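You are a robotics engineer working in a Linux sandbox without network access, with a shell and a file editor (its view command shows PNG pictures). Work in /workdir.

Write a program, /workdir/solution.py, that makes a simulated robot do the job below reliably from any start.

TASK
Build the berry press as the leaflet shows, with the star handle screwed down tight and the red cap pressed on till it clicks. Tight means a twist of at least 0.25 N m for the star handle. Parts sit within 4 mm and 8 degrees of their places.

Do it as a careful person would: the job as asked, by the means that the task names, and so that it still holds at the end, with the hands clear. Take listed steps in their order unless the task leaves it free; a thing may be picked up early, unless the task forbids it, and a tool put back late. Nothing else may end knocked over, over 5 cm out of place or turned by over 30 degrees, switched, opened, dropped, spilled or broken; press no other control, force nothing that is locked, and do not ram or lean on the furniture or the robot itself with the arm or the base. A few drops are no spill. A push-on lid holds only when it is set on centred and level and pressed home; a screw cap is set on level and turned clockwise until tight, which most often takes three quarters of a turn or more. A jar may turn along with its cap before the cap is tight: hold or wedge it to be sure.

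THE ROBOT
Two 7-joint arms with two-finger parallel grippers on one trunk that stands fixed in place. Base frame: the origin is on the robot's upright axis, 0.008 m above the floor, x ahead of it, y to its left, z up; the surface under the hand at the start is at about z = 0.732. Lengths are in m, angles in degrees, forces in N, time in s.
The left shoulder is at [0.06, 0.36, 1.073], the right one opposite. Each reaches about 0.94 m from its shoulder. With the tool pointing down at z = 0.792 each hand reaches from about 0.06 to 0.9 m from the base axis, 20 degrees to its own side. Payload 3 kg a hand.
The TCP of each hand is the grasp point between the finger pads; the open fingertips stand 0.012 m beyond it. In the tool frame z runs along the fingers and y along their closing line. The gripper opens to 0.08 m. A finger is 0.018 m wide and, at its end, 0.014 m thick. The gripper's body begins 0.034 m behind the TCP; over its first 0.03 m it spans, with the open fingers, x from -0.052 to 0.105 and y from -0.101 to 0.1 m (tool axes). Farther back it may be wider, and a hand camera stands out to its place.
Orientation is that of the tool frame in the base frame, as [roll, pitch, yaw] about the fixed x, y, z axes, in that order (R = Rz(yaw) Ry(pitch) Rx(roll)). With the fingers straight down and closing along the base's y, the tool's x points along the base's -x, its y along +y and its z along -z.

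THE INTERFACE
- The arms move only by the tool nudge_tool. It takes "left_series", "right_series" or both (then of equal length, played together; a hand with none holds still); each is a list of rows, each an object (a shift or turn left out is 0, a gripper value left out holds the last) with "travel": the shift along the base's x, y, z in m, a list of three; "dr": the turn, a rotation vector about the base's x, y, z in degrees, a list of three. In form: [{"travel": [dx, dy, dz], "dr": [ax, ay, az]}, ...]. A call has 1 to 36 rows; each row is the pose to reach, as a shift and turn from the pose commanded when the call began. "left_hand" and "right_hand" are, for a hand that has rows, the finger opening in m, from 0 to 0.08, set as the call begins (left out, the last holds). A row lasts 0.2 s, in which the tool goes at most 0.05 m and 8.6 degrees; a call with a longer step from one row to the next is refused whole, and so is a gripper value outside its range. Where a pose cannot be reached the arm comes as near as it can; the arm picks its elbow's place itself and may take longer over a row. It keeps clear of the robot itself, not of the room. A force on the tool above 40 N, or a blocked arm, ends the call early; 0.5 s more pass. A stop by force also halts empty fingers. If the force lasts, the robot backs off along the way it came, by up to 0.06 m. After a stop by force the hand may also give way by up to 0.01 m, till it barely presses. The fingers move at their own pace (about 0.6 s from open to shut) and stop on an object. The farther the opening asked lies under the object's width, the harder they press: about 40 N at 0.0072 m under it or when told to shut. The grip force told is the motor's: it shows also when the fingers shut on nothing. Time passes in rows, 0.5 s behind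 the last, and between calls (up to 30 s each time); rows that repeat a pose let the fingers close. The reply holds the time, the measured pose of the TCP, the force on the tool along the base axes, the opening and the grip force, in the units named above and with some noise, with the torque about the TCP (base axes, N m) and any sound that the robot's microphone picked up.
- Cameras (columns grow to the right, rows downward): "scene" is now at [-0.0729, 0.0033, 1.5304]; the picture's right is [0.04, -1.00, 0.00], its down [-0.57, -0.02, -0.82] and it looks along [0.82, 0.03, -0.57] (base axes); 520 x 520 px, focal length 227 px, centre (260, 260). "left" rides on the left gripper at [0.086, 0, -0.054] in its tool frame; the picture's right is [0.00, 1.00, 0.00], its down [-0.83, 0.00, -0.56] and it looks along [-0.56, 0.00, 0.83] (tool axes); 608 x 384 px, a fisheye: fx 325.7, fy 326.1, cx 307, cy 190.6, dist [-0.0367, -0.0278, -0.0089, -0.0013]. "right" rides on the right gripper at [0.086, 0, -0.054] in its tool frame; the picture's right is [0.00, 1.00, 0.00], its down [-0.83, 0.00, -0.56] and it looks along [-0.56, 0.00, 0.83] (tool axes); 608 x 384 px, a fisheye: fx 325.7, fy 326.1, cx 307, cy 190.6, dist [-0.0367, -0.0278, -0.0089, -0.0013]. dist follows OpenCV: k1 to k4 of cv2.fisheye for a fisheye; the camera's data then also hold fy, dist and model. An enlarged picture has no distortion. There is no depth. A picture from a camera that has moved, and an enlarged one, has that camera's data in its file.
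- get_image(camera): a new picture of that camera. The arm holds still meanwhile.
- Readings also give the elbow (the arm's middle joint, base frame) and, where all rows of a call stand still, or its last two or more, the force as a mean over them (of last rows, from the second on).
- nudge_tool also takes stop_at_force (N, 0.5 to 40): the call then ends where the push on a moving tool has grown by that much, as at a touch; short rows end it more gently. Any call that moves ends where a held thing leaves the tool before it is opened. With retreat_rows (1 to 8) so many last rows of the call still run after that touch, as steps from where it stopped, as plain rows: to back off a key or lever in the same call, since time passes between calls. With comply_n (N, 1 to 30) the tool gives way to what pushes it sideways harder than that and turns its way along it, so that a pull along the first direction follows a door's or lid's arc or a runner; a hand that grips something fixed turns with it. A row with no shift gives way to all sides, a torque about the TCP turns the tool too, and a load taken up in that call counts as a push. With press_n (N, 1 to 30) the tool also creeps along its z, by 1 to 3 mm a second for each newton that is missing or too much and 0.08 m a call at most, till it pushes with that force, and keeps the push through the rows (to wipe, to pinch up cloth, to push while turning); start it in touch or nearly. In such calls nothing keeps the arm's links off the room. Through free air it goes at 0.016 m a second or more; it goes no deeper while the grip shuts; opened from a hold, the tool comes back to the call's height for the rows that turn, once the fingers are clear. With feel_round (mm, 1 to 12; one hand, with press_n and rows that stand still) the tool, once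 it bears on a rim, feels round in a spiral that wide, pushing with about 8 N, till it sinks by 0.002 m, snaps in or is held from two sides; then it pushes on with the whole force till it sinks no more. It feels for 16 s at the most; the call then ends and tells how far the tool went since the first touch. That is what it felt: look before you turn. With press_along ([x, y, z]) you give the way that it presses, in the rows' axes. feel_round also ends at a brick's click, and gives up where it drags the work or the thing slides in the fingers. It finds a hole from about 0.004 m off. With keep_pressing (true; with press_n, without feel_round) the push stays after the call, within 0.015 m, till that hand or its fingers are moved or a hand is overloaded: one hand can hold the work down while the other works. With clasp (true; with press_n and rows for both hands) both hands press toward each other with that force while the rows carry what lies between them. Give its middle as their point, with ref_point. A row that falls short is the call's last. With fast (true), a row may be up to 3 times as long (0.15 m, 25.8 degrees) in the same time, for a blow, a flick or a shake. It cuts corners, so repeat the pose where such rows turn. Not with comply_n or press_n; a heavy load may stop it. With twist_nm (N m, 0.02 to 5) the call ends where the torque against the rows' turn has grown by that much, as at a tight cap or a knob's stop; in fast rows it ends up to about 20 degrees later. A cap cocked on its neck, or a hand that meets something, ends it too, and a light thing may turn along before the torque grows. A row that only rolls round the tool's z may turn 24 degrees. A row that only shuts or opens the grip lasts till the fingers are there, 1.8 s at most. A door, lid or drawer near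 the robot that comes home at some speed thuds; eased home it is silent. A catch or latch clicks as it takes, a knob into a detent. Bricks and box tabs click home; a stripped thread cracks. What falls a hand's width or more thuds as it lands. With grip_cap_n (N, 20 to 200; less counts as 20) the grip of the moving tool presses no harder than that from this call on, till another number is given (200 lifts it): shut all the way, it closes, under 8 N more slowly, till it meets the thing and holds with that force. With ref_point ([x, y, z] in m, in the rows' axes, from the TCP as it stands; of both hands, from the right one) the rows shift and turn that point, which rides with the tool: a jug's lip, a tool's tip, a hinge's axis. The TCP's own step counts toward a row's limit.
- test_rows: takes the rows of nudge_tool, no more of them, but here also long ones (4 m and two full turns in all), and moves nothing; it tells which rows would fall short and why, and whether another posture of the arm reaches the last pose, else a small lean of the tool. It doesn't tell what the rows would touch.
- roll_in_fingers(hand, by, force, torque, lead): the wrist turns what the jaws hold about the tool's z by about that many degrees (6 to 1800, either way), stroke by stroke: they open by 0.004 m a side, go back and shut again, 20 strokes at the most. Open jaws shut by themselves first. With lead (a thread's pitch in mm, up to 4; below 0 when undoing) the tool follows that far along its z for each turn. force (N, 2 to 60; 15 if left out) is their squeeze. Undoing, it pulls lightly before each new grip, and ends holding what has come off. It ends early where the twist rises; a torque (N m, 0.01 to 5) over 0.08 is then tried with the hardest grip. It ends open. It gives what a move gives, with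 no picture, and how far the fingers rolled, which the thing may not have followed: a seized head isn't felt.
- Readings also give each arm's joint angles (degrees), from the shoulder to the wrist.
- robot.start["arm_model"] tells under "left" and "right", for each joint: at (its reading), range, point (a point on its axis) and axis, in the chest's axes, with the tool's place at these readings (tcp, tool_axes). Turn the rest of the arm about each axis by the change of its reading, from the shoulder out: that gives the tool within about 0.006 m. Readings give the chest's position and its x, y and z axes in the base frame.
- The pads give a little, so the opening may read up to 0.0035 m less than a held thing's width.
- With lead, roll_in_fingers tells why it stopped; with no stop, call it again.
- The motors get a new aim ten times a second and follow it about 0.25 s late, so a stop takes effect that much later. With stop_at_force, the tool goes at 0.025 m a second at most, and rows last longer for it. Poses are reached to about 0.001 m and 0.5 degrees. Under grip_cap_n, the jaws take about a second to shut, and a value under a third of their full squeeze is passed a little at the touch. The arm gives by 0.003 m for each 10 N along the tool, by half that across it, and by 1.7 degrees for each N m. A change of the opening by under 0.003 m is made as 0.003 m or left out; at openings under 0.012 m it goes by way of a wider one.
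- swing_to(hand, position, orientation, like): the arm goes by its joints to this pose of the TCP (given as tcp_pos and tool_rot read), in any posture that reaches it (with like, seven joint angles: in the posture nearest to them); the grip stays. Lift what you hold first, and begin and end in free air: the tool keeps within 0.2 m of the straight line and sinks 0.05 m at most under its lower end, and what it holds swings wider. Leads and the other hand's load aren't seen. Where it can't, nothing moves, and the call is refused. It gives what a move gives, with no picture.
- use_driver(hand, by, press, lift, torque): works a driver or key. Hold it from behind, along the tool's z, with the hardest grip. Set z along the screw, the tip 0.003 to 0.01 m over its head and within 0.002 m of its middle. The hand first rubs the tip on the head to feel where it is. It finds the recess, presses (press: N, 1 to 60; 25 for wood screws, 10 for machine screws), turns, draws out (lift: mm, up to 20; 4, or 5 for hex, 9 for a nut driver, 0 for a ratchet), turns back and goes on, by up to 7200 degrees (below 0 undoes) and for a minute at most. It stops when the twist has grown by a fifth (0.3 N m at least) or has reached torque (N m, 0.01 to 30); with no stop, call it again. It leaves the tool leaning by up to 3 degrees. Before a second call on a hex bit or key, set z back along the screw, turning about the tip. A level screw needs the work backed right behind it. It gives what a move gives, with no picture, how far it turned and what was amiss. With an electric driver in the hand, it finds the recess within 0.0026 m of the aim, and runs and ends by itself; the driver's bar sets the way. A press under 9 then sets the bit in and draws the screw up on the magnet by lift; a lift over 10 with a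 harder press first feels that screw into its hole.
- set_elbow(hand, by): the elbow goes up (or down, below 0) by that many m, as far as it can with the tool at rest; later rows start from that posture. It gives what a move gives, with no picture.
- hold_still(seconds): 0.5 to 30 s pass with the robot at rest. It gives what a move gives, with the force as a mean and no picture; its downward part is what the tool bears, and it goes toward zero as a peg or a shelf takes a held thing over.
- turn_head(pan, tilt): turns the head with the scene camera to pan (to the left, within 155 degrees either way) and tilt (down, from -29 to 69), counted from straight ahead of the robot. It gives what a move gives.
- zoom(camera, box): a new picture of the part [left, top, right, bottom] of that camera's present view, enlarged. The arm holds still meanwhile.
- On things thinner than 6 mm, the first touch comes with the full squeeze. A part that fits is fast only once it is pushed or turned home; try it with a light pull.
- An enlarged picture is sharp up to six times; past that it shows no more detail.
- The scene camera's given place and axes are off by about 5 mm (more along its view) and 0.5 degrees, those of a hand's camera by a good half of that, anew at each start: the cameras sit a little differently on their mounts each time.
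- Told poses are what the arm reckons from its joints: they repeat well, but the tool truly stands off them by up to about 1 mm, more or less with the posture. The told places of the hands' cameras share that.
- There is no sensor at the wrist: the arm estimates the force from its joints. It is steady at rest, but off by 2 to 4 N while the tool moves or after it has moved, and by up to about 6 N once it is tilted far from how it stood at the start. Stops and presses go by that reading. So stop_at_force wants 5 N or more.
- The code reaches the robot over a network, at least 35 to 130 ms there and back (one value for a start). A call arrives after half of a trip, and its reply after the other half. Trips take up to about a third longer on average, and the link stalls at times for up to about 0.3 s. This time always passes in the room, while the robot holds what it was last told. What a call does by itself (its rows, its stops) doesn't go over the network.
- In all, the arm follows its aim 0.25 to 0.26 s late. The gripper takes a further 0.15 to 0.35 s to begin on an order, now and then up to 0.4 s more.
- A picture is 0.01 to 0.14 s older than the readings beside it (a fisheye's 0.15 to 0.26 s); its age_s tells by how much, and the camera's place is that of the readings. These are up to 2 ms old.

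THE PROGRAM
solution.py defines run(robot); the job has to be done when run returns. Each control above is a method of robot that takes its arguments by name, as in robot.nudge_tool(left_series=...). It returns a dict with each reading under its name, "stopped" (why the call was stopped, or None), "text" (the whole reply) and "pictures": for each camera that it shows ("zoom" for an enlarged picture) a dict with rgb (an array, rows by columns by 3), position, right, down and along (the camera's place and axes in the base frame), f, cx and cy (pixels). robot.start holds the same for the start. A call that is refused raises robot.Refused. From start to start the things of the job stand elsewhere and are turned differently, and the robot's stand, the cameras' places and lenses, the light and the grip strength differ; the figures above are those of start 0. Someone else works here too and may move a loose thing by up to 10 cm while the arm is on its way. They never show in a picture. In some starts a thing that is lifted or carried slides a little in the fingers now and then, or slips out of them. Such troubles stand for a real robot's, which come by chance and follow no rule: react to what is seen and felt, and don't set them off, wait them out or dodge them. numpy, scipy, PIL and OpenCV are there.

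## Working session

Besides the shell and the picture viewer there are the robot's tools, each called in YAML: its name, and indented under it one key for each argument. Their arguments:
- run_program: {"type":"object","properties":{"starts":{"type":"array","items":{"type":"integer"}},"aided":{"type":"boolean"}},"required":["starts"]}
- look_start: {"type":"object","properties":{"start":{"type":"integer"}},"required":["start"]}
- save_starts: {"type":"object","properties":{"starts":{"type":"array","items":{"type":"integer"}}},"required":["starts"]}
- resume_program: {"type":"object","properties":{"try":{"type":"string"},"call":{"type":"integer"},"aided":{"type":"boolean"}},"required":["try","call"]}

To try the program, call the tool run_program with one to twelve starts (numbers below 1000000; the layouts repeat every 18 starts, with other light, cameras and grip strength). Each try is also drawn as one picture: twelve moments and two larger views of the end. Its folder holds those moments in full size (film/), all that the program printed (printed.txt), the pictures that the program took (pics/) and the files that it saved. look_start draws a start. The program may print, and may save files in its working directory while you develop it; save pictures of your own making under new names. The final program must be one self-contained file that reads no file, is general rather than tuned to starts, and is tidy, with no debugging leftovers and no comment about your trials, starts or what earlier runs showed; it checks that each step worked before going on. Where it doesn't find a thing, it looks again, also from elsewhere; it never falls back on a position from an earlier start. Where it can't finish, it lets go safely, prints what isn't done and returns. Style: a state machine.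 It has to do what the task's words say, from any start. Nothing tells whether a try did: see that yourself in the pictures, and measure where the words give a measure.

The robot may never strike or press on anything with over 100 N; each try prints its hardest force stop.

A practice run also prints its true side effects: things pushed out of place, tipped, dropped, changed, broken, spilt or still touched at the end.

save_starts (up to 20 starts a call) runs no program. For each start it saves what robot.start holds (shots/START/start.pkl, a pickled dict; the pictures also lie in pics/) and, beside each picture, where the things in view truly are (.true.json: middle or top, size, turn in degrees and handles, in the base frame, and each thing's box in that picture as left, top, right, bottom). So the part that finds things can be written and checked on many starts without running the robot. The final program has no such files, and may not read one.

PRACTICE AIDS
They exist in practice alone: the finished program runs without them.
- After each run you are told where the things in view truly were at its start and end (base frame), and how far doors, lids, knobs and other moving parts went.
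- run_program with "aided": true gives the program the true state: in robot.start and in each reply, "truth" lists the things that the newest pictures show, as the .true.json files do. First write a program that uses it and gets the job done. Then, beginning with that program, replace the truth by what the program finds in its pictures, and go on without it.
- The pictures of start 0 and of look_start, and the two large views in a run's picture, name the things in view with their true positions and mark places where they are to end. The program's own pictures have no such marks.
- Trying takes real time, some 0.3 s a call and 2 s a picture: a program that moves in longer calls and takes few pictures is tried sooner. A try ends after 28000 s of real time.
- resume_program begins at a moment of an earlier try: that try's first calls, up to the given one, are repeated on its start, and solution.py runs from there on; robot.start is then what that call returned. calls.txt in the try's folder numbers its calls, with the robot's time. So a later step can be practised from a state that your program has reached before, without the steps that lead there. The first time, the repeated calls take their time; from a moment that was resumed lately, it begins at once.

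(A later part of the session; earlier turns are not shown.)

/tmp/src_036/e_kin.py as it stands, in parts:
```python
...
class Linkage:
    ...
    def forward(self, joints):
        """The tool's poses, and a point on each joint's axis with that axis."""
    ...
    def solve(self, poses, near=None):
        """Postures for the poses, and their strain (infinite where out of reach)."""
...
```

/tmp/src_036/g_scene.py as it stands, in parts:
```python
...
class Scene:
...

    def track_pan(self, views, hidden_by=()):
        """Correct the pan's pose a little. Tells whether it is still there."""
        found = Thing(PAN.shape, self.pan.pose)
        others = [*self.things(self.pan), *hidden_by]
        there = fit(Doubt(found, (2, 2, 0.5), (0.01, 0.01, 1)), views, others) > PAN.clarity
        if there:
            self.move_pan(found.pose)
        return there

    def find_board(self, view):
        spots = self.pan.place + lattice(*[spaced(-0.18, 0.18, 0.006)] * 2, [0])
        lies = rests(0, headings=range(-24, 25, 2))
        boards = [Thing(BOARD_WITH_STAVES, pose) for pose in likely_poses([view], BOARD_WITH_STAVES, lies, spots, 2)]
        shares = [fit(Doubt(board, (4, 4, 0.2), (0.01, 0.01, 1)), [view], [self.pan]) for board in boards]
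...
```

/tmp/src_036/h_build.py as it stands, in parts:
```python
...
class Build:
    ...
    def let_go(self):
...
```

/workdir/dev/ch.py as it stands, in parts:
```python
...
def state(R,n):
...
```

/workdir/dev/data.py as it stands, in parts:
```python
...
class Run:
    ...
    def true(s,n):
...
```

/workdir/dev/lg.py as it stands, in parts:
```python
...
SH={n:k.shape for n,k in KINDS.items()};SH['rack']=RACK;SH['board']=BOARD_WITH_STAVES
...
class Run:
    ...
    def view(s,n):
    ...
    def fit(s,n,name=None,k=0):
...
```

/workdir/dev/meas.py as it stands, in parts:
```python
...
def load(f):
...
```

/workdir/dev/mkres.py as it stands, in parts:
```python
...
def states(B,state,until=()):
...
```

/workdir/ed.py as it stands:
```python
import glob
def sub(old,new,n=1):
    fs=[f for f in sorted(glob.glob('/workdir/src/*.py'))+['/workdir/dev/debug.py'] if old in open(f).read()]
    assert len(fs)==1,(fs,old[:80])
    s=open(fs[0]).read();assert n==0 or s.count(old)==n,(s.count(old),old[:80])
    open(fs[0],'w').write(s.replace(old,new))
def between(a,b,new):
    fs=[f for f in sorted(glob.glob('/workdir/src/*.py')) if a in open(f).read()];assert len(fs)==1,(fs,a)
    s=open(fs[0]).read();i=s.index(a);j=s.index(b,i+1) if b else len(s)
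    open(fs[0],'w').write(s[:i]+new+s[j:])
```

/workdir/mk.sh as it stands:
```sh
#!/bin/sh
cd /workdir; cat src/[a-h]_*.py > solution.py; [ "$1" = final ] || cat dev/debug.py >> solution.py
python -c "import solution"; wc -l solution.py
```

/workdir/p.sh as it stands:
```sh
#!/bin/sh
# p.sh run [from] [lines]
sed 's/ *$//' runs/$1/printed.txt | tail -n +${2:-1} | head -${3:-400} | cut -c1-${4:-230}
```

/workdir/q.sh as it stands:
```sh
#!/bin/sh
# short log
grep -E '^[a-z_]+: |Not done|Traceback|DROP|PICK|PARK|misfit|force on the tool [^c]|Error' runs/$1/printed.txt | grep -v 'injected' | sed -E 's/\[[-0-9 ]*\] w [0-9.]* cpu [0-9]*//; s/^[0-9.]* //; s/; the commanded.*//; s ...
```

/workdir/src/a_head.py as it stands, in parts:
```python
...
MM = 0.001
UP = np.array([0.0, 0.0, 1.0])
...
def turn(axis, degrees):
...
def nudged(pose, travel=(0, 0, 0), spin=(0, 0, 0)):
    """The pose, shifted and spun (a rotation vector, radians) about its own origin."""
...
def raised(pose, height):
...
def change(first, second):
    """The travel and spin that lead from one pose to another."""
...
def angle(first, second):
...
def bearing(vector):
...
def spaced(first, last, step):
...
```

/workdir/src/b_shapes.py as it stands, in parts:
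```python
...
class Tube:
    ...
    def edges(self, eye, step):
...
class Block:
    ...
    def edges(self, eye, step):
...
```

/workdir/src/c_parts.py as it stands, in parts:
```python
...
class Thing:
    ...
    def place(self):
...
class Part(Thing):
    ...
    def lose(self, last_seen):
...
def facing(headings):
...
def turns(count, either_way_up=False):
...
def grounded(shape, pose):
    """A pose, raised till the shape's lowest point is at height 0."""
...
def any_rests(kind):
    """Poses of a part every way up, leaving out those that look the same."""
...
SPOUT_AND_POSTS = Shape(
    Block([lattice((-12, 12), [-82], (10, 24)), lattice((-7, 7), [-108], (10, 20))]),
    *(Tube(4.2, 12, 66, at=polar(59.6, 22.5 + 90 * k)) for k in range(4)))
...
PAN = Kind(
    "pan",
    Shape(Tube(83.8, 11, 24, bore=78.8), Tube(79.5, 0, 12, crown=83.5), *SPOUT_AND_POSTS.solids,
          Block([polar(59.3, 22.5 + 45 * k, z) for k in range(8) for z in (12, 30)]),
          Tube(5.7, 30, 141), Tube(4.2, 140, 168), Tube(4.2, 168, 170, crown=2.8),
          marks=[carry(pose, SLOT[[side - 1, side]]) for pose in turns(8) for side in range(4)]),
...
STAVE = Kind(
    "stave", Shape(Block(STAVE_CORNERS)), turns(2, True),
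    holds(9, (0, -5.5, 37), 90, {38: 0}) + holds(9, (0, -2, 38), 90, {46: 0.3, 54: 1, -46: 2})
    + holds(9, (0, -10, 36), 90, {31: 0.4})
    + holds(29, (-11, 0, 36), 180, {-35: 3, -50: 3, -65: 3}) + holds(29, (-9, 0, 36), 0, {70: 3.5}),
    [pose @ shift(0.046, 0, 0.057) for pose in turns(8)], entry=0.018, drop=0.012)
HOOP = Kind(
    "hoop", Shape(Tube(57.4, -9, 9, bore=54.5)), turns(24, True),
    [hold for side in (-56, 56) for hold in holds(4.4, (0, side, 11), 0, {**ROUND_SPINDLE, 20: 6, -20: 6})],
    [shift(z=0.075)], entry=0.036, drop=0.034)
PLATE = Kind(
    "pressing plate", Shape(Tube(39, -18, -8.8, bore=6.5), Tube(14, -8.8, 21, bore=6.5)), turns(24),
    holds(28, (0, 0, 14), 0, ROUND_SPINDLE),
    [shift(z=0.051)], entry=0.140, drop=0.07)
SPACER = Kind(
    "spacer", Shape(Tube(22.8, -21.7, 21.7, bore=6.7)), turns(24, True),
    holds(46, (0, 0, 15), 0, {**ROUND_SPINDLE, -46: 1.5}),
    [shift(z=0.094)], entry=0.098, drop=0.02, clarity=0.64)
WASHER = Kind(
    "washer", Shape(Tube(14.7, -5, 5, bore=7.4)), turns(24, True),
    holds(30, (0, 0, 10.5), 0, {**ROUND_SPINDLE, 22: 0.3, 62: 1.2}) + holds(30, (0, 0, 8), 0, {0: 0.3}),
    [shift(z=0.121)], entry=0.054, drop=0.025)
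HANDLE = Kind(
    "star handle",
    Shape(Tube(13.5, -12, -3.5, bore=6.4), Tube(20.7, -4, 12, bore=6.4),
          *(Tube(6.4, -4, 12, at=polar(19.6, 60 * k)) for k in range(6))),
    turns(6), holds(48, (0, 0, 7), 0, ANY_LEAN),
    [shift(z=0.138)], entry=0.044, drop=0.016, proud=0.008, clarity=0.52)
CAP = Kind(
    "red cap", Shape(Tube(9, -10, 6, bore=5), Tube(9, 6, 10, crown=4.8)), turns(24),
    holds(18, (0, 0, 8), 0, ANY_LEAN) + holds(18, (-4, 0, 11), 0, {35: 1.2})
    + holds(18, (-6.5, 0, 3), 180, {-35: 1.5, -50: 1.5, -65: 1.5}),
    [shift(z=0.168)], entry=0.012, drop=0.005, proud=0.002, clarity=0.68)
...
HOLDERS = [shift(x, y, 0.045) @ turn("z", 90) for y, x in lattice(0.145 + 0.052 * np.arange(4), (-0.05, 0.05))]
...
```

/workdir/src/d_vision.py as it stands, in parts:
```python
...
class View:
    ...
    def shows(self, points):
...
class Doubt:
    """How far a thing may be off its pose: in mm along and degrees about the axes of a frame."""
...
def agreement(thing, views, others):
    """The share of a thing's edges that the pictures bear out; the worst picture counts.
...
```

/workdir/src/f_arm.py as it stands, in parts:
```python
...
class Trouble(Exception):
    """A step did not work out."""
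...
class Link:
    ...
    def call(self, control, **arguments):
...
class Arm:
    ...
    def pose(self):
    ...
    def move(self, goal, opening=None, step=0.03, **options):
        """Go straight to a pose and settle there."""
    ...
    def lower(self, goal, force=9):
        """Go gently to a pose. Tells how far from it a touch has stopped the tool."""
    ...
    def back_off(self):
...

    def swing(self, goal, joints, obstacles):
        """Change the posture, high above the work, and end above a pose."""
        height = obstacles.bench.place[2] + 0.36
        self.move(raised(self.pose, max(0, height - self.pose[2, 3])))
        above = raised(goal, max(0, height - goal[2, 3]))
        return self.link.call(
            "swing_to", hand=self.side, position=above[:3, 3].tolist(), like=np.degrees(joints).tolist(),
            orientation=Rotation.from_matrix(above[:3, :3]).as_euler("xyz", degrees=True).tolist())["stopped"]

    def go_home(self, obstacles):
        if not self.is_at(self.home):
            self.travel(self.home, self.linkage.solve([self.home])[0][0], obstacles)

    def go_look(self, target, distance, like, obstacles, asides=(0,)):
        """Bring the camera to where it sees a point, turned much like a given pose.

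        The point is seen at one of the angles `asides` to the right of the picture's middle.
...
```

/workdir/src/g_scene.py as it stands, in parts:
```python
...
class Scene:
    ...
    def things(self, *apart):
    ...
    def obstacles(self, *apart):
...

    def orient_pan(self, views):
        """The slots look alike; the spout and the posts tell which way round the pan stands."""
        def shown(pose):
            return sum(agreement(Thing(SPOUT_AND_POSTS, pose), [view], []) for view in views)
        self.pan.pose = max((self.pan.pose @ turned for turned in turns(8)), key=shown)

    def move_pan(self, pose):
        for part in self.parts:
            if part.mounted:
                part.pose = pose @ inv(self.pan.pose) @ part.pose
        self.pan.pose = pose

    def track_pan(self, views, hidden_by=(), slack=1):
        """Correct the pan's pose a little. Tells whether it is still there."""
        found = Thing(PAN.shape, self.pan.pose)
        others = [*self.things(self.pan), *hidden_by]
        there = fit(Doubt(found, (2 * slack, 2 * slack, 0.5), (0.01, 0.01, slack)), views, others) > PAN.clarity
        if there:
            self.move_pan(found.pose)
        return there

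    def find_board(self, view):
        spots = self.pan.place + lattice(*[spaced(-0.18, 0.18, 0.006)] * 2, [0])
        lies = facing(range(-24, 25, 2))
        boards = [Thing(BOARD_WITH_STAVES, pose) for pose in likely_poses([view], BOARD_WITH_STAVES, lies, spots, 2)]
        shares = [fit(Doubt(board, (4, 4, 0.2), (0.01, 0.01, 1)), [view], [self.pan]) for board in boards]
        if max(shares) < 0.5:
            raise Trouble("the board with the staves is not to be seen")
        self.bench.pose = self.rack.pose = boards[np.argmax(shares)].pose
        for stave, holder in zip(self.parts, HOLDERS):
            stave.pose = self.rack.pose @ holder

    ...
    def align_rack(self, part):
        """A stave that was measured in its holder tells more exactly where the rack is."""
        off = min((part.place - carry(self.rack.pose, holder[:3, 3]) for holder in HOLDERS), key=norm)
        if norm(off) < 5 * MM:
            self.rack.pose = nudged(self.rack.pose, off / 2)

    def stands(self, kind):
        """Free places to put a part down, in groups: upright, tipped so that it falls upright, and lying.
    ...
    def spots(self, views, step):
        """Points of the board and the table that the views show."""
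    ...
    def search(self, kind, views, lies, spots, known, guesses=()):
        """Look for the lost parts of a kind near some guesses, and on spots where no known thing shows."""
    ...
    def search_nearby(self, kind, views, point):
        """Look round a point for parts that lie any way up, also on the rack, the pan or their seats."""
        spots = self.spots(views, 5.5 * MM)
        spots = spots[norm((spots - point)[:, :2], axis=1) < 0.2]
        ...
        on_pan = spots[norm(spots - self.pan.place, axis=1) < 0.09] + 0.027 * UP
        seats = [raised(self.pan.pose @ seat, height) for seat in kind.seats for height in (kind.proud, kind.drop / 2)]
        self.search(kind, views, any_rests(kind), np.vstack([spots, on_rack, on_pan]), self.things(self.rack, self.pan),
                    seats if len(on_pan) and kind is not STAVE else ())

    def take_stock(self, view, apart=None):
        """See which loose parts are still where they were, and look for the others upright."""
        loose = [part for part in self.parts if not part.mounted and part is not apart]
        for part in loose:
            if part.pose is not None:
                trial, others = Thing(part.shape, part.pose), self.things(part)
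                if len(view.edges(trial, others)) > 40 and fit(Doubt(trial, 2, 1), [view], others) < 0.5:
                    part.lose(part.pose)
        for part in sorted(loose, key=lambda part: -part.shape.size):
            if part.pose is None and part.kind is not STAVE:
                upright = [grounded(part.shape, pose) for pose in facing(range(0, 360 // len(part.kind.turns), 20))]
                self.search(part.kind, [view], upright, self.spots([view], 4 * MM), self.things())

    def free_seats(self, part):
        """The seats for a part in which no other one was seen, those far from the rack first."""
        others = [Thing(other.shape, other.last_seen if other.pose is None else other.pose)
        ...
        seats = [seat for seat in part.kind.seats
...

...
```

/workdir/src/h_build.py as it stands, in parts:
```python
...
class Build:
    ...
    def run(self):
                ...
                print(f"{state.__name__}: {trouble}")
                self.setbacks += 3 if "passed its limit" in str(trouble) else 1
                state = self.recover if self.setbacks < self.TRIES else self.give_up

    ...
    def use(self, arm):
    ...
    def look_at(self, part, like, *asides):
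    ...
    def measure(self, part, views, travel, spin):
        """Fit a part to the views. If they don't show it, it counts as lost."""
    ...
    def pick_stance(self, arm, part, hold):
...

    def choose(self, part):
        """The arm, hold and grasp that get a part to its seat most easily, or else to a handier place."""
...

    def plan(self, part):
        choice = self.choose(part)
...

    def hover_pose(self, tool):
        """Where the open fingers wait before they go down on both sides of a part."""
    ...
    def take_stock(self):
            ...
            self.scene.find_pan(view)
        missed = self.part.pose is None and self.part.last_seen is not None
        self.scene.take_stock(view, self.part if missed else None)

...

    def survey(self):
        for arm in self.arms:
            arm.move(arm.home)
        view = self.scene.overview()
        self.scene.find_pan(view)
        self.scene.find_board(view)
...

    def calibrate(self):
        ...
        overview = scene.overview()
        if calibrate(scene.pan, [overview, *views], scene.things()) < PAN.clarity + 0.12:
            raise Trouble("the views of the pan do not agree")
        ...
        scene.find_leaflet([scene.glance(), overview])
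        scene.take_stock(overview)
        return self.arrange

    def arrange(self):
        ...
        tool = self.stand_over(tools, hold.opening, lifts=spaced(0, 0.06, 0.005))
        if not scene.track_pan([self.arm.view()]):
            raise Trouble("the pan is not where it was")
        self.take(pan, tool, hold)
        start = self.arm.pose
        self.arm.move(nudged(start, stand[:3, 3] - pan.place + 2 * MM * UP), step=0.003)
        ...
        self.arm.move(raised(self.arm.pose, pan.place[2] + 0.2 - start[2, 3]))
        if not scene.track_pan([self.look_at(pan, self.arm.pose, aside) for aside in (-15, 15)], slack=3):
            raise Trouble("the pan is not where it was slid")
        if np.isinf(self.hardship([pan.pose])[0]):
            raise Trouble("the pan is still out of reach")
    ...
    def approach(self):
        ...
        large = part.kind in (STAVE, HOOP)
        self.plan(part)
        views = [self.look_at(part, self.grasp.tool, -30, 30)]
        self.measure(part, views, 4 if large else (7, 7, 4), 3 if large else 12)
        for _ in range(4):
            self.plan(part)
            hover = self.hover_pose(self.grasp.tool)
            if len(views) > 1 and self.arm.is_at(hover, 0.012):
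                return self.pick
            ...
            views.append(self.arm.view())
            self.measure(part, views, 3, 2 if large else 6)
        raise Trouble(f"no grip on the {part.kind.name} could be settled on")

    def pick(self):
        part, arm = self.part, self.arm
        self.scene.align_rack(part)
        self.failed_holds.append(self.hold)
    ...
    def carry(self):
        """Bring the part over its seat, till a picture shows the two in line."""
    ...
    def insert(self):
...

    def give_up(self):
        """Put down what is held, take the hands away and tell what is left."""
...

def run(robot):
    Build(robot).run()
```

```bash
cd /workdir; export OMP_NUM_THREADS=1 OPENBLAS_NUM_THREADS=1; ./q.sh 043_start22 150 | tail -12; ./q.sh 043_start46 150 | head -12; cat > dev/ss.py <<'E'
import sys;sys.path.insert(0,'dev')
from lg import *
for r in sys.argv[1:]:
    R=Run(r);seen=set()
    for f in R.fits:
        if f['state']!='find' or len(f['views'])!=2 or f['name']!='stave' or f['n'] in seen or len(seen)>2: continue
        seen.add(f['n']);V=[R.view(v) for v in f['views']];O=[Thing(SH[a],p) for a,p in f['others'] if a];pan=R.log[f['n']]['pan']
        if not all(v.shows(pan[None,:3,3])[0] for v in V): continue
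        T=[t['centre'] for n in f['views'] for t in (R.log[n]['truth'] or []) if 'stave' in t['name']];o=[]
        for s in STAVE.seats:
            t=Thing(STAVE.shape,pan@s)
            if any(norm(x.place-t.place)<.012 for x in O): continue
            q=fit(Doubt(t,4,12),V,O);o.append(f"{q:.2f}{'*' if T and norm(np.array(T)-t.place,axis=1).min()<.008 else ''}")
        print(r,f['n'],*o,flush=True)
E
python dev/ss.py 043_start46 043_start205 043_start210 043_start226 043_start29 040_start209 040_start210 040_start211 $(cd runs; ls -d 039*)
```

```text
3 insert: the stave caught on its way down
# 119 PARK stave l  
park: the stave caught on its way down
2 insert: the stave caught on its way down
# 144 PARK stave l  
park: the stave needs another grip
# 179 PICK stave l  cost 0.42 lift 0 hold 4
2 insert: the stave caught on its way down
# 201 PARK stave l  
park: the stave caught on its way down
# 206 PARK stave l  
Not done: stave, stave, stave, stave, stave, stave, stave, stave, hoop, pressing plate, spacer, washer, star handle, red cap
# 61 PICK stave l  cost 0.27 lift 0 hold 4
DROP stave 9 16 [648.8  99.4 950.7]
# 166 PICK stave l  cost 0.23 lift 0 hold 4
579.2 # 173 nudge_tool ['stops so far: 1, the hardest at 47 N', 'the force on the tool passed its limit at 47 N (the readings are from after the st
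carry: the left hand did not arrive: the force on the tool passed its limit at 47 N (the readings are from after the stop)
582.9 # 177 nudge_tool ['stops so far: 2, the hardest at 47 N', 'the force on the tool passed its limit at 44 N (the readings are from after the st
carry: the left hand did not arrive: the force on the tool passed its limit at 44 N (the readings are from after the stop)
586.5 # 181 nudge_tool ['stops so far: 3, the hardest at 48 N', 'the force on the tool passed its limit at 48 N (the readings are from after the st
carry: the left hand did not arrive: the force on the tool passed its limit at 48 N (the readings are from after the stop)
# 181 PARK stave l  
Not done: stave, stave, stave, stave, stave, stave, stave, stave, hoop, pressing plate, spacer, washer, star handle, red cap
043_start46 92 0.35 0.52 0.23 0.48 0.43 0.43 0.84* 0.18
043_start205 297 0.18
043_start205 308 0.35
043_start205 348 0.26
043_start210 211 0.29 0.06 0.24
043_start226 135 0.40 0.13 0.06 0.28 0.01 0.07
043_start226 259 0.18 0.20 0.76*
043_start226 298 0.15 0.21
043_start29 222 0.11 0.32 0.21 0.20 0.30 0.19
043_start29 258 0.20 0.37 0.14 0.26 0.15 0.56
043_start29 420 0.30
040_start209 128 0.31 0.12 0.43 0.31 0.37 0.19 0.20
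040_start210 224 0.28 0.11 0.32
040_start210 376 0.15
040_start211 119 0.49 0.16 0.05 0.37 0.21 0.08 0.10
040_start211 265 0.20 0.07 0.28
039_start196 296 0.52
039_start196 322 0.37
039_start197 113 0.19 0.29 0.00 0.12 0.25 0.11 0.46
039_start197 176 0.22 0.28 0.48 0.36 0.19 0.32
039_start197 262 0.19 0.34 0.15 0.19
039_start199 135 0.23 0.21 0.37 0.28 0.00 0.30
039_start199 143 0.14 0.11 0.15 0.17 0.20 0.37
039_start199 178 0.38 0.46 0.26 0.44 0.21 0.26
039_start202 137 0.13 0.02 0.23 0.27 0.07 0.19
039_start202 196 0.37 0.14 0.22 0.39 0.27
039_start202 204 0.34 0.26 0.09 0.19 0.00
039_start208 168 0.18 0.05 0.13 0.19 0.31
039_start208 254 0.13 0.18 0.20
039_start208 328 0.28
```

```bash
cd /workdir; grep -A9 -E '# (119|201|206) PARK' runs/043_start22/printed.txt | sed 's/ *$//' | cut -c1-330 | head -40
```

```text
212.4 # 119 PARK stave l [  37   44   -5   88  -39   20 -118] w 0.0091 cpu 31
    218.8 # 122 nudge_tool ['stopped in row 9 (left hand): the force on the tool changed by as much as was asked'] [0.744, 0.0919, 0.8316] [1.4, 2.4, 1.9] 0.0091
    235.9 # 123 nudge_tool ['the left tool went since the first touch: [0.0011, -0.0043, -0.0026]'] [0.7449, 0.0876, 0.8291] [3.4, 6.5, 7.9] 0.0091
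park: the stave caught on its way down
237.1 # 124 RECOVER stave l [  32   45  -15  101  -44    2 -115] w 0.0091 cpu 31
238.5 # 125 CARRY stave l [  28   38  -10  103  -43    7 -119] w 0.0091 cpu 31
      #126 fit stave v1 q0.85 moved [ 0.1  0.1 -1.4] [-0.1  0.   0.1] tilt 0/2 err [-1.8  1.1 -2.5]
      #126 fit stave v1 q0.93 moved [ 3.1  0.4 -2.3] [-0.5  1.7  0.2] tilt 2/2 err [ 0.1  0.8 -0. ]
      #126 fit stave v1 q0.91 moved [ 3.3  0.5 -2.4] [-0.7  1.7  0.2] tilt 2/2 err [0.2 0.7 0.1]
      #129 fit stave v1 q0.97 moved [ 0.2 -0.1 -0.4] [-0.1  0.1 -0. ] tilt 0/0 err [-0.3 -0.3  0.4]
--
442.6 # 201 PARK stave l [  19   46   20   84  -49   34 -117] w 0.0084 cpu 91
    448.8 # 204 nudge_tool ['stopped in row 8 (left hand): the force on the tool changed by as much as was asked'] [0.7388, 0.0934, 0.836] [1.3, 1.7, 2.7] 0.0084
    466.0 # 205 nudge_tool ['the left tool went since the first touch: [0.0058, -0.0002, -0.0001]'] [0.7441, 0.0931, 0.8359] [-1.6, 5.5, 7.8] 0.0087
park: the stave caught on its way down
467.2 # 206 GIVE_UP stave l [   9   44   12   98  -53   18 -118] w 0.0087 cpu 91
467.2 # 206 PARK stave l [   9   44   12   98  -53   18 -118] w 0.0087 cpu 91
    471.6 # 209 nudge_tool ['stopped in row 11 (left hand): the force on the tool changed by as much as was asked'] [0.7388, 0.0934, 0.8358] [-0.1, 1.6, 0.3] 0.0087
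    488.8 # 210 nudge_tool ['the left tool went since the first touch: [0.0031, -0.0039, -0.0002]'] [0.7416, 0.0895, 0.8354] [-0.4, 4.4, 8.7] 0.0087
the stave caught on its way down
Not done: stave, stave, stave, stave, stave, stave, stave, stave, hoop, pressing plate, spacer, washer, star handle, red cap
```

```bash
cd /workdir; export OMP_NUM_THREADS=1 OPENBLAS_NUM_THREADS=1; cat > /tmp/a.py <<'E'
import sys;sys.path.insert(0,'dev')
from lg import *
for r in '043_start22','043_start29','043_start205':
  R=Run(r);last=None
  for n,l in R.log.items():
    if l['truth'] and l['bench'] is not None:
        T=[t for t in l['truth'] if 'board' in t['name']]
        S=[t for t in l['truth'] if 'stave' in t['name']]
        if T and (last is None or norm(np.subtract(T[0]['centre'],last))>.0005):
            last=T[0]['centre'];H=np.array([carry(l['bench'],h[:3,3]) for h in HOLDERS])
            print(r,n,l['state'],last,T[0]['yaw'],l['bench'][:3,3].round(4).tolist(),round(bearing(l['bench'][:3,0]),1),[ (min(s['centre']-H,key=norm)[:2]*1000).round().tolist() for s in S])
E
python /tmp/a.py; ls runs/043_start22 runs/043_start22/film
```

```text
043_start22 21 calibrate [0.792, -0.056, 0.743] -93.0 [0.8046, -0.0494, 0.7473] -3.5 [[-13.0, -6.0], [-14.0, -6.0], [-14.0, -7.0], [-14.0, -7.0], [-13.0, -7.0], [-13.0, -7.0], [-13.0, -7.0], [-13.0, -7.0]]
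043_start22 79 arrange [0.79, -0.055, 0.743] -93.0 [0.7915, -0.056, 0.7404] -3.4 [[-2.0, 1.0], [-2.0, 1.0], [-2.0, 1.0], [-2.0, 2.0], [-2.0, 1.0], [-2.0, 1.0], [-2.0, 0.0], [-3.0, 1.0]]
043_start29 14 calibrate [0.806, 0.018, 0.752] -88.0 [0.79, 0.0068, 0.7395] 2.5 [[17.0, 11.0], [18.0, 11.0], [17.0, 11.0], [17.0, 11.0], [17.0, 11.0], [17.0, 12.0], [18.0, 12.0], [17.0, 12.0]]
043_start29 65 arrange [0.804, 0.019, 0.752] -88.0 [0.8069, 0.0186, 0.7495] 2.4 [[-3.0, 0.0], [-3.0, 0.0], [-2.0, 0.0], [-2.0, 1.0], [-3.0, 1.0], [-3.0, 1.0], [-3.0, 1.0], [-2.0, 1.0]]
043_start29 136 arrange [0.799, 0.021, 0.752] -88.0 [0.8039, 0.0196, 0.7487] 2.4 [[-5.0, 0.0], [-5.0, 1.0], [-5.0, 1.0], [-4.0, 1.0], [-5.0, 1.0], [-5.0, 1.0], [-5.0, 1.0], [-4.0, 1.0]]
043_start205 17 calibrate [0.781, 0.067, 0.755] -96.0 [0.7832, 0.0715, 0.7468] -5.8 [[-3.0, -4.0], [-2.0, -4.0], [-2.0, -4.0], [-3.0, -4.0], [-2.0, -4.0], [-3.0, -4.0], [-2.0, -4.0], [-2.0, -4.0]]
043_start205 69 arrange [0.779, 0.068, 0.755] -96.0 [0.7802, 0.0685, 0.7522] -5.8 [[-1.0, -1.0], [-1.0, -0.0], [-1.0, -0.0], [-1.0, 0.0], [-1.0, 0.0], [-2.0, -1.0], [-1.0, -0.0], [-1.0, -0.0]]
runs/043_start22:
calls.txt
film
film.png
fits.pkl
log.pkl
pics
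printed.txt
solution.py

runs/043_start22/film:
00_0s.png
01_15s.png
02_40s.png
03_62s.png
04_86s.png
05_115s.png
06_139s.png
07_236s.png
08_297s.png
09_345s.png
10_440s.png
11_499s.png
```

```bash
cd /workdir; export OMP_NUM_THREADS=1 OPENBLAS_NUM_THREADS=1; cp -r src /tmp/src_043; cat > /tmp/e.py <<'E'
from ed import *
between('    def orient_pan(self, views):','    def move_pan','''    def orient_pan(self, views):
        """The slots look alike; the spout and the posts tell which way round the pan stands."""
        def shown(pose):
            return sum(agreement(Thing(SPOUT_AND_POSTS, pose), [view], []) for view in views)
        self.move_pan(max((self.pan.pose @ turned for turned in turns(8)), key=shown))

''')
between('    def track_pan(self','    def find_board','''    def track_pan(self, views, hidden_by=()):
        """Correct the pan's pose, by more where it fits poorly. Tells whether the pan is still there."""
        found, others = Thing(PAN.shape, self.pan.pose), [*self.things(self.pan), *hidden_by]
        shares = {found: fit(Doubt(found, (2, 2, 0.5), (0.01, 0.01, 1)), views, others)}
        if shares[found] < 0.8:
            for trial in (Thing(PAN.shape, self.pan.pose @ turned) for turned in facing((-20, 0, 20))):
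                shares[trial] = fit(Doubt(trial, (10, 10, 0.5), (0.01, 0.01, 7)), views, others) - 0.08
        found = max(shares, key=shares.get)
        if shares[found] > PAN.clarity:
            self.move_pan(found.pose)
        return shares[found] > PAN.clarity

''')
sub('''        if norm(off) < 5 * MM:
            self.rack.pose = nudged(self.rack.pose, off / 2)''','''        if norm(off) < 10 * MM:
            self.rack.pose = nudged(self.rack.pose, 0.75 * off)''')
sub('''        seats = [raised(self.pan.pose @ seat, height) for seat in kind.seats for height in (kind.proud, kind.drop / 2)]
        self.search(kind, views, any_rests(kind), np.vstack([spots, on_rack, on_pan]), self.things(self.rack, self.pan),
                    seats if len(on_pan) and kind is not STAVE else ())''','''        heights = [0] if kind is STAVE else [kind.proud, kind.drop / 2]
        seats = [raised(self.pan.pose @ seat, height) for seat, height in product(kind.seats, heights) if len(on_pan)]
        self.search(kind, views, any_rests(kind), np.vstack([spots, on_rack, on_pan]), [self.rack, self.pan], seats)''')
E
python /tmp/e.py 2>&1 || PYTHONPATH=. python /tmp/e.py; grep -n "def things" -A2 src/g_scene.py; grep -n "self.search(kind, views, any" src/g_scene.py
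```

```text
17:    def things(self, *apart):
18-        return [thing for thing in (self.rack, self.pan, *self.parts) if thing.pose is not None and thing not in apart]
19-
146:        self.search(kind, views, any_rests(kind), np.vstack([spots, on_rack, on_pan]), [self.rack, self.pan], seats)
```

```bash
cd /workdir; export OMP_NUM_THREADS=1 OPENBLAS_NUM_THREADS=1; cat > /tmp/e.py <<'E'
from ed import *
sub('''        self.search(kind, views, any_rests(kind), np.vstack([spots, on_rack, on_pan]), [self.rack, self.pan], seats)''',
'''        known = self.things(self.rack, self.pan)
        self.search(kind, views, any_rests(kind), np.vstack([spots, on_rack, on_pan]), known, seats)''')
between('    def take_stock(self, view, apart=None):','    def free_seats','''    def take_stock(self, view, apart=None):
        """See which loose parts are still where they were, and look for the others: upright, or else on their side."""
        loose = [part for part in self.parts if not part.mounted and part is not apart]
        for part in loose:
            if part.pose is not None:
                trial, others = Thing(part.shape, part.pose), self.things(part)
                if len(view.edges(trial, others)) > 40 and fit(Doubt(trial, 2, 1), [view], others) < 0.5:
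                    part.lose(part.pose)
        for tilt, part in product((0, 90), sorted(loose, key=lambda part: -part.shape.size)):
            if part.pose is None and part.kind in ((SPACER, CAP) if tilt else (HOOP, PLATE, SPACER, WASHER, HANDLE, CAP)):
                headings = range(0, 360 if tilt else 360 // len(part.kind.turns), 20)
                lies = [grounded(part.shape, pose @ turn("y", tilt)) for pose in facing(headings)]
                self.search(part.kind, [view], lies, self.spots([view], 4 * MM), self.things())

''')
between('    def swing(self, goal, joints, obstacles):','    def go_home','''    def swing(self, goal, joints, obstacles):
        """Change the posture by stages, high above the work, and end above a pose. Tells what stopped the arm."""
        height = max(obstacles.bench.place[2] + 0.36, goal[2, 3])
        self.move(raised(self.pose, max(0, height - self.pose[2, 3])))
        stages = spaced(self.joints, joints, 1.0)[1:]
        for stage, tool in zip(stages, self.linkage.forward(stages)[0]):
            (posture,), _ = self.linkage.solve([raised(tool, height - tool[2, 3])], stage)
            (tool,), _, _ = self.linkage.forward(posture[None])
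            reply = self.link.call(
                "swing_to", hand=self.side, position=tool[:3, 3].tolist(), like=np.degrees(posture).tolist(),
                orientation=Rotation.from_matrix(tool[:3, :3]).as_euler("xyz", degrees=True).tolist())
            if reply["stopped"]:
                return reply["stopped"]
        return None

''')
sub('''                self.setbacks += 3 if "passed its limit" in str(trouble) else 1''','''                self.setbacks += 3 - self.setbacks % 3 if "passed its limit" in str(trouble) else 1''')
between('    def choose(self, part):','    def plan(self','''    def distrust(self, hold):
        """How much a hold is like those that have just failed."""
        changes = (change(hold.tool, failed.tool) for failed in self.failed_holds)
        return sum(np.exp(-norm(travel) / 0.04 - norm(spin)) for travel, spin in changes)

    def choose(self, part):
        """The arm, hold and grasp that get a part to its seat most easily, or else to a handier place."""
        grasps = cache(lambda arm, hold: self.pick_stance(arm, part, hold))
        goals = [self.put_stance, *(partial(self.park_stance, stands) for stands in self.scene.stands(part.kind))]
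        least, choice = np.inf, None
        for (detour, goal_stance), hold in product(enumerate(goals), sorted(part.kind.holds, key=lambda hold: hold.cost)):
            for arm in self.arms:
                cost = 15 * detour + hold.cost + 0.7 * (arm is not self.arm)
                if cost < least:
                    cost += self.distrust(hold) ** 3 + grasps(arm, hold).cost
                if cost < least:
                    cost += goal_stance(arm, part, hold, least - cost).cost
                if cost < least:
                    least, choice = cost, (arm, hold, grasps(arm, hold))
        return choice

''')
sub('''        for _ in range(4):
            self.plan(part)
            hover = self.hover_pose(self.grasp.tool)
''','''        self.plan(part)
        for _ in range(4):
            hover = self.hover_pose(self.grasp.tool)
''')
sub('''            self.measure(part, views, 3, 2 if large else 6)
''','''            self.measure(part, views, 3, 2 if large else 6)
            self.grasp = self.pick_stance(self.arm, part, self.hold)
            if not self.grasp:
                self.failed_holds.append(self.hold)
                self.plan(part)
''')
sub('''    def survey(self):
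        for arm in self.arms:
''','''    def survey(self):
        if self.scene.bench.pose is not None:
            self.use(None)
        for arm in self.arms:
''')
sub('''        scene.take_stock(overview)
        return self.arrange''','''        scene.take_stock(overview)
        self.fallback = self.arrange
        return self.arrange''')
sub('''        missed = self.part.pose is None and self.part.last_seen is not None''','''        missed = self.part and self.part.pose is None and self.part.last_seen is not None''')
sub('''        if not scene.track_pan([self.arm.view()]):
            raise Trouble("the pan is not where it was")''','''        if not scene.track_pan([self.arm.view()]):
            self.take_stock()
        if norm(pan.place - tools[0][:3, 3] + hold.tool[:3, 3]) > 4 * MM:
            raise Trouble("the pan is not where it was")''')
sub('''        if not scene.track_pan([self.look_at(pan, self.arm.pose, aside) for aside in (-15, 15)], slack=3):
            raise Trouble("the pan is not where it was slid")
''','''        if not scene.track_pan([self.look_at(pan, self.arm.pose, aside) for aside in (-15, 15)]):
            self.take_stock()
''')
sub('''PAN.clarity + 0.12''','''PAN.clarity + 0.12 - 0.04 * min(self.setbacks, 3)''')
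between('    def give_up(self):','def run(robot):\n    Build','''    def let_go(self):
        """Lower what the hand still holds till it touches, and open the fingers."""
        arm = self.arm
        if arm.load:
            arm.lower(raised(arm.pose, self.scene.bench.place[2] - arm.pose[2, 3]), 6)
            arm.load = None
        arm.back_off()

    def give_up(self):
        """Put down what is held, take the hands away and tell what is left."""
        steps = [self.park] * bool(self.arm.load) + [self.let_go, lambda: self.use(None)]
        for step in steps if self.scene.bench.pose is not None else ():
            try:
                step()
            except Trouble as trouble:
                print(trouble)
        print("Not done:", ", ".join(part.kind.name for part in self.scene.parts if not part.done) or "the last look")


''')
E
PYTHONPATH=. python /tmp/e.py && ./mk.sh; cat dev/st.py dev/cal.py; ls -d runs/*start10 runs/*start28 runs/*start46 runs/*start118 runs/*start190 runs/*start208 runs/*start226 2>/dev/null
```

```text
1812 solution.py
import pickle,glob,collections,numpy as np,sys
D=collections.defaultdict(list)
for f in sorted(glob.glob('runs/*/fits.pkl')):
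    if int(f[5:8])<int(sys.argv[1]): continue
    try: F=pickle.load(open(f,'rb'))
    except Exception: continue
    for x in F:
        if x['state'] in('approach','inspect','screw','press','settle','finish'): D[x['state'],x['name'],min(len(x['views']),2)].append(x['q'])
for k in sorted(D,key=str):
    q=np.sort(D[k]);print(k,len(q),q[:7].round(2),'med',np.median(q).round(2))
import sys;sys.path.insert(0,'dev')
from lg import *
for r in sys.argv[1:]:
    R=Run(r);t0=time.time()
    hv=[n for n,l in R.log.items() if l['state']=='calibrate' and l['cam']!='scene']
    P=[x for x in R.log[hv[0]]['truth'] if 'pan' in x['name']][0];pan=shift(*P['centre'])@turn('z',P['yaw'])@shift(0,.012,-.085)
    o=[max(n for n,l in R.log.items() if l['state']==s and 'zoom' in l['file']) for s in('survey','calibrate')]
    S=Scene(None);M={c:Thing(None,np.eye(4)) for c in('left','right')};M['scene']=S.mount
    def V(n): v=R.view(n);v.mount=M[R.log[n]['cam']];return v
    v=V(o[0]);S.find_pan(v);s=f"{r} head {agreement(S.pan,[v],[]):.2f} {err(S.pan.pose,pan)[[0,1,2,5]]}";S.find_board(v)
    vs=[V(o[1])]+[V(n) for n in hv];q=calibrate(S.pan,vs,S.things());S.orient_pan(vs[1:]);S.find_board(vs[0])
    T=np.array([x['centre'] for l in R.log.values() if l['state']=='calibrate' for x in l['truth'] or [] if 'stave' in x['name']])
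    e=[(p.place-T[norm(T-p.place,axis=1).argmin()])*1000 for p in S.parts[:8]]
    print(s,f'cal {q:.2f}',err(S.pan.pose,pan)[[0,1,2,5]],'staves',np.mean(e,0).round(1),np.abs(e).max().round(1),'head mount',err(S.mount.pose,np.eye(4))[:3],round(time.time()-t0),flush=True)
runs/014_start10
runs/028_start118
runs/032_start118
runs/033_start118
runs/034_start118
runs/035_start118
runs/036_start190
runs/039_start208
runs/040_start226
runs/043_start226
runs/043_start46
```

```bash
cd /workdir; export OMP_NUM_THREADS=1 OPENBLAS_NUM_THREADS=1; cat > /tmp/e.py <<'E'
from ed import *
sub('''        if not scene.track_pan([self.arm.view()]):
            self.take_stock()
        if norm(pan.place - tools[0][:3, 3] + hold.tool[:3, 3]) > 4 * MM:
            raise''','''        expected = pan.place
        if not scene.track_pan([self.arm.view()]) or norm(pan.place - expected) > 4 * MM:
            self.take_stock()
            raise''')
E
PYTHONPATH=. python /tmp/e.py; cat > dev/ts.py <<'E'
import sys;sys.path.insert(0,'dev')
from ch import *
N={'hoop':'hoop','pressing plate':'plate','spacer':'block','washer':'washer','star handle':'handle','red cap':'cap'}
for r in sys.argv[1:]:
    R=Run(r);n=min(n for n,l in R.log.items() if l['state'] in('approach','arrange'));o=max(k for k,l in R.log.items() if k<n and 'zoom' in l['file'])
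    B,S=state(R,n);v=R.view(o)
    f=[f for f in R.fits if f['n']==o and f['name']=='board'][0]
    later=[l['mount'] for k,l in R.log.items() if k>o and l['cam']=='scene']
    v.mount.pose=later[0]
    for p in S.parts[8:]: p.lose(None)
    t0=time.time();S.take_stock(v)
    T={t['name'].split()[-1]:t for k,l in R.log.items() if k<=o for t in l['truth'] or []}
    print(r,f'{time.time()-t0:.0f}s',[(N[p.kind.name],None if p.pose is None else (round(norm(p.place-T[N[p.kind.name]]['centre'])*1000) if N[p.kind.name] in T else '?',round(angle(p.pose[:3,2],UP)))) for p in S.parts[8:]],flush=True)
E
python dev/ts.py 035_start118 036_start190 039_start208 043_start226 043_start46 043_start22 043_start29 043_start205
```

```text
035_start118 5s [('hoop', (4, 0)), ('plate', (4, 0)), ('block', (2, 1)), ('washer', (3, 2)), ('handle', (5, 4)), ('cap', (2, 17))]
036_start190 5s [('hoop', (5, 0)), ('plate', (5, 1)), ('block', (1, 1)), ('washer', (1, 1)), ('handle', (1, 3)), ('cap', (4, 10))]
039_start208 5s [('hoop', (7, 1)), ('plate', (4, 2)), ('block', (2, 1)), ('washer', (3, 2)), ('handle', (4, 4)), ('cap', (3, 20))]
043_start226 5s [('hoop', (3, 1)), ('plate', (4, 0)), ('block', (3, 1)), ('washer', (3, 2)), ('handle', (8, 4)), ('cap', (3, 16))]
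043_start46 6s [('hoop', (7, 1)), ('plate', (3, 0)), ('block', (1, 0)), ('washer', (2, 2)), ('handle', (3, 2)), ('cap', (3, 24))]
043_start22 11s [('hoop', (1, 2)), ('plate', (5, 11)), ('block', (2, 1)), ('washer', (1, 1)), ('handle', (2, 1)), ('cap', None)]
043_start29 9s [('hoop', (1, 0)), ('plate', (2, 13)), ('block', (2, 1)), ('washer', (4, 21)), ('handle', (4, 3)), ('cap', None)]
043_start205 5s [('hoop', (1, 1)), ('plate', (1, 0)), ('block', (1, 1)), ('washer', (1, 3)), ('handle', (1, 1)), ('cap', (2, 1))]
```

```bash
cd /workdir; python - <<'E'
import json
for s in (10,28,46,22,29,4,11):
    T=json.load(open(f'shots/{s}/pics/000_scene.true.json'))['things']
    print(s,[(t['name'],t['centre'],t['tilt']) for t in T if 'cap' in t['name'] or 'pan' in t['name']])
E
./q.sh 043_start29 | tail -8; cat > /tmp/x.py <<'E'
def go(B):
    states(B,B.carry,['next_part'])
E
python dev/mkres.py 043_start205 366 /tmp/x.py
```

```text
10 [('berry press pan', [0.585, 0.085, 0.824], 0), ('spindle cap', [0.474, 0.308, 0.739], 90)]
28 [('berry press pan', [0.633, 0.034, 0.834], 0), ('spindle cap', [0.523, 0.256, 0.748], 90)]
46 [('berry press pan', [0.636, 0.134, 0.84], 0), ('spindle cap', [0.526, 0.356, 0.755], 90)]
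22 [('berry press pan', [0.785, -0.056, 0.826], 0)]
29 [('berry press pan', [0.835, 0.017, 0.835], 0)]
4 [('berry press pan', [0.791, 0.044, 0.827], 0), ('spindle cap', [0.81, 0.356, 0.752], 0)]
11 [('berry press pan', [0.687, -0.039, 0.841], 0), ('spindle cap', [0.788, 0.239, 0.757], 0)]
OK [ 0.7 -0.1  1.4]
# 742 PICK star handle r  cost 0.20 lift 0 hold 2
OK [0.2 8.9 0.9]
OK [0.5 0.5 1. ]
# 808 PICK red cap l  cost 3.85 lift 1 hold 0
OK [0.4 1.3 0.5]
OK [0.5 0.6 0.3]
OK [0.6 1.5 0.4]
```

resume_program:
  try: "043_start205"
  call: 366
  aided: true

```text
start 205: the program ran to its end; ended at 752 s after 32 calls; force stops 0; side effects: none; picture: runs/044_start205/film.png
truly, at the start (base frame, m): berry press pan middle [0.774, 0.068, 0.838], turned -96.0 degrees; oak stave middle [0.845, 0.207, 0.798], turned -96.0 degrees; oak stave middle [0.851, 0.258, 0.798], turned -96.0 degrees; oak stave middle [0.856, 0.31, 0.798], turned -96.0 degrees; oak stave middle [0.861, 0.362, 0.798], turned -96.0 degrees; oak stave middle [0.746, 0.217, 0.798], turned -96.0 degrees; oak stave middle [0.751, 0.269, 0.798], turned -96.0 degrees; oak stave middle [0.757, 0.32, 0.798], turned -96.0 degrees; oak stave middle [0.762, 0.372, 0.798], turned -96.0 degrees; basket hoop middle [0.822, -0.151, 0.762], turned -40.0 degrees; pressing plate middle [0.81, -0.3, 0.774], turned -138.0 degrees; spacer block middle [0.689, -0.115, 0.775], turned -61.0 degrees; thrust washer middle [0.633, -0.18, 0.758], turned 103.0 degrees; star handle middle [0.642, -0.293, 0.765], turned 106.0 degrees; spindle cap middle [0.693, 0.45, 0.763], turned -2.0 degrees
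truly, at the end (base frame, m): berry press pan middle [0.734, 0.086, 0.838], turned -103.0 degrees; oak stave middle [0.734, 0.039, 0.81], turned -103.0 degrees; oak stave middle [0.706, 0.059, 0.81], turned -148.0 degrees; oak stave middle [0.79, 0.073, 0.81], turned 167.0 degrees; oak stave middle [0.792, 0.177, 0.772], turned -115.0 degrees; oak stave middle [0.701, 0.094, 0.81], turned 167.0 degrees; oak stave middle [0.722, 0.122, 0.81], turned 121.0 degrees; oak stave middle [0.785, 0.107, 0.81], turned -148.0 degrees; oak stave middle [0.769, 0.044, 0.81], turned -58.0 degrees; basket hoop middle [0.821, -0.15, 0.762], turned -40.0 degrees; pressing plate middle [0.808, -0.299, 0.774], turned -138.0 degrees; spacer block middle [0.688, -0.114, 0.775], turned -61.0 degrees; thrust washer middle [0.632, -0.179, 0.758], turned 103.0 degrees; star handle middle [0.64, -0.292, 0.765], turned 106.0 degrees; spindle cap middle [0.691, 0.45, 0.763], turned -2.0 degrees; press parts board middle [0.779, 0.068, 0.755], turned -96.0 degrees
```

```bash
cd /workdir; ./p.sh 044_start205 1 60 240 | grep -v test_rows; cat runs/044_start205/calls.txt | tail -34 | cut -c1-200 | grep -v -E 'test_rows|get_image'
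```

```text
718.1 # 366 CARRY stave l [  20   33  -20   78 -164  -32   -8] w 0.0 cpu 1
carry: the stave is not in the fingers
718.1 # 366 RECOVER stave l [  20   33  -20   78 -164  -32   -8] w 0.0 cpu 1
    720.8 # 368 nudge_tool ['left hand out of reach, approached as far as the arm can: row 1 (row 1: joint 5, 6 at its end (1 is at the shoulder); short by 0.011 m and 1.0 degrees'] [0.7404, 0.2707, 1.039] [0.4, 1.8, -0.7] 0.0061
720.8 # 368 FIND stave l [  21   32  -20   78 -164  -33   -8] w 0.0061 cpu 1
    722.8 # 375 nudge_tool ['left hand out of reach, approached as far as the arm can: row 1 (row 1: joint 5, 6 at its end (1 is at the shoulder); short by 0.014 m and 1.0 degrees'] [0.7389, 0.2708, 1.0497] [-0.6, 2.2, 0.7] 0.0061
    724.9 # 376 swing_to [] [0.7738, 0.3026, 1.1149] [-0.7, 1.1, -0.1] 0.0061
    726.6 # 377 swing_to [] [0.7345, 0.4467, 1.1131] [-0.6, 0.8, 0.9] 0.0061
    729.0 # 378 swing_to [] [0.5919, 0.5491, 1.112] [-1.2, -0.3, -0.3] 0.0061
    730.9 # 379 swing_to [] [0.4196, 0.5002, 1.1125] [-0.1, 0.0, -2.3] 0.0061
      #398 fit stave v2 q0.91 moved [ 1.5 -1.3 -0.6] [-2.  -0.9  0.1] tilt 2/0 err [-0.2 -1.1 -0.7]
      #398 fit stave v2 q0.56 moved [ 0.4  0.4 -0.1] [-0.3  0.2  1.1] tilt 0/0 err [-1.   0.  -0.3]
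      #398 fit stave v2 q0.75 moved [ 1.9 -1.7 -2.1] [8.4 0.7 0.7] tilt 68/69 err [-0.9  2.1  2.9]

366 718.1 s nudge_tool
367 720.0 s nudge_tool
368 720.8 s nudge_tool
375 722.8 s nudge_tool
376 724.9 s swing_to
377 726.6 s swing_to
378 729.0 s swing_to
379 730.9 s swing_to
380 732.4 s nudge_tool
382 732.7 s zoom
383 732.9 s zoom
384 733.0 s zoom
385 733.1 s zoom
386 733.3 s zoom
387 733.6 s zoom
388 733.8 s zoom
389 733.9 s zoom
390 734.1 s zoom
391 734.2 s zoom
393 742.0 s nudge_tool
396 749.2 s nudge_tool
397 751.4 s nudge_tool
```

```bash
cd /workdir; ./mk.sh
```

```text
1812 solution.py
```

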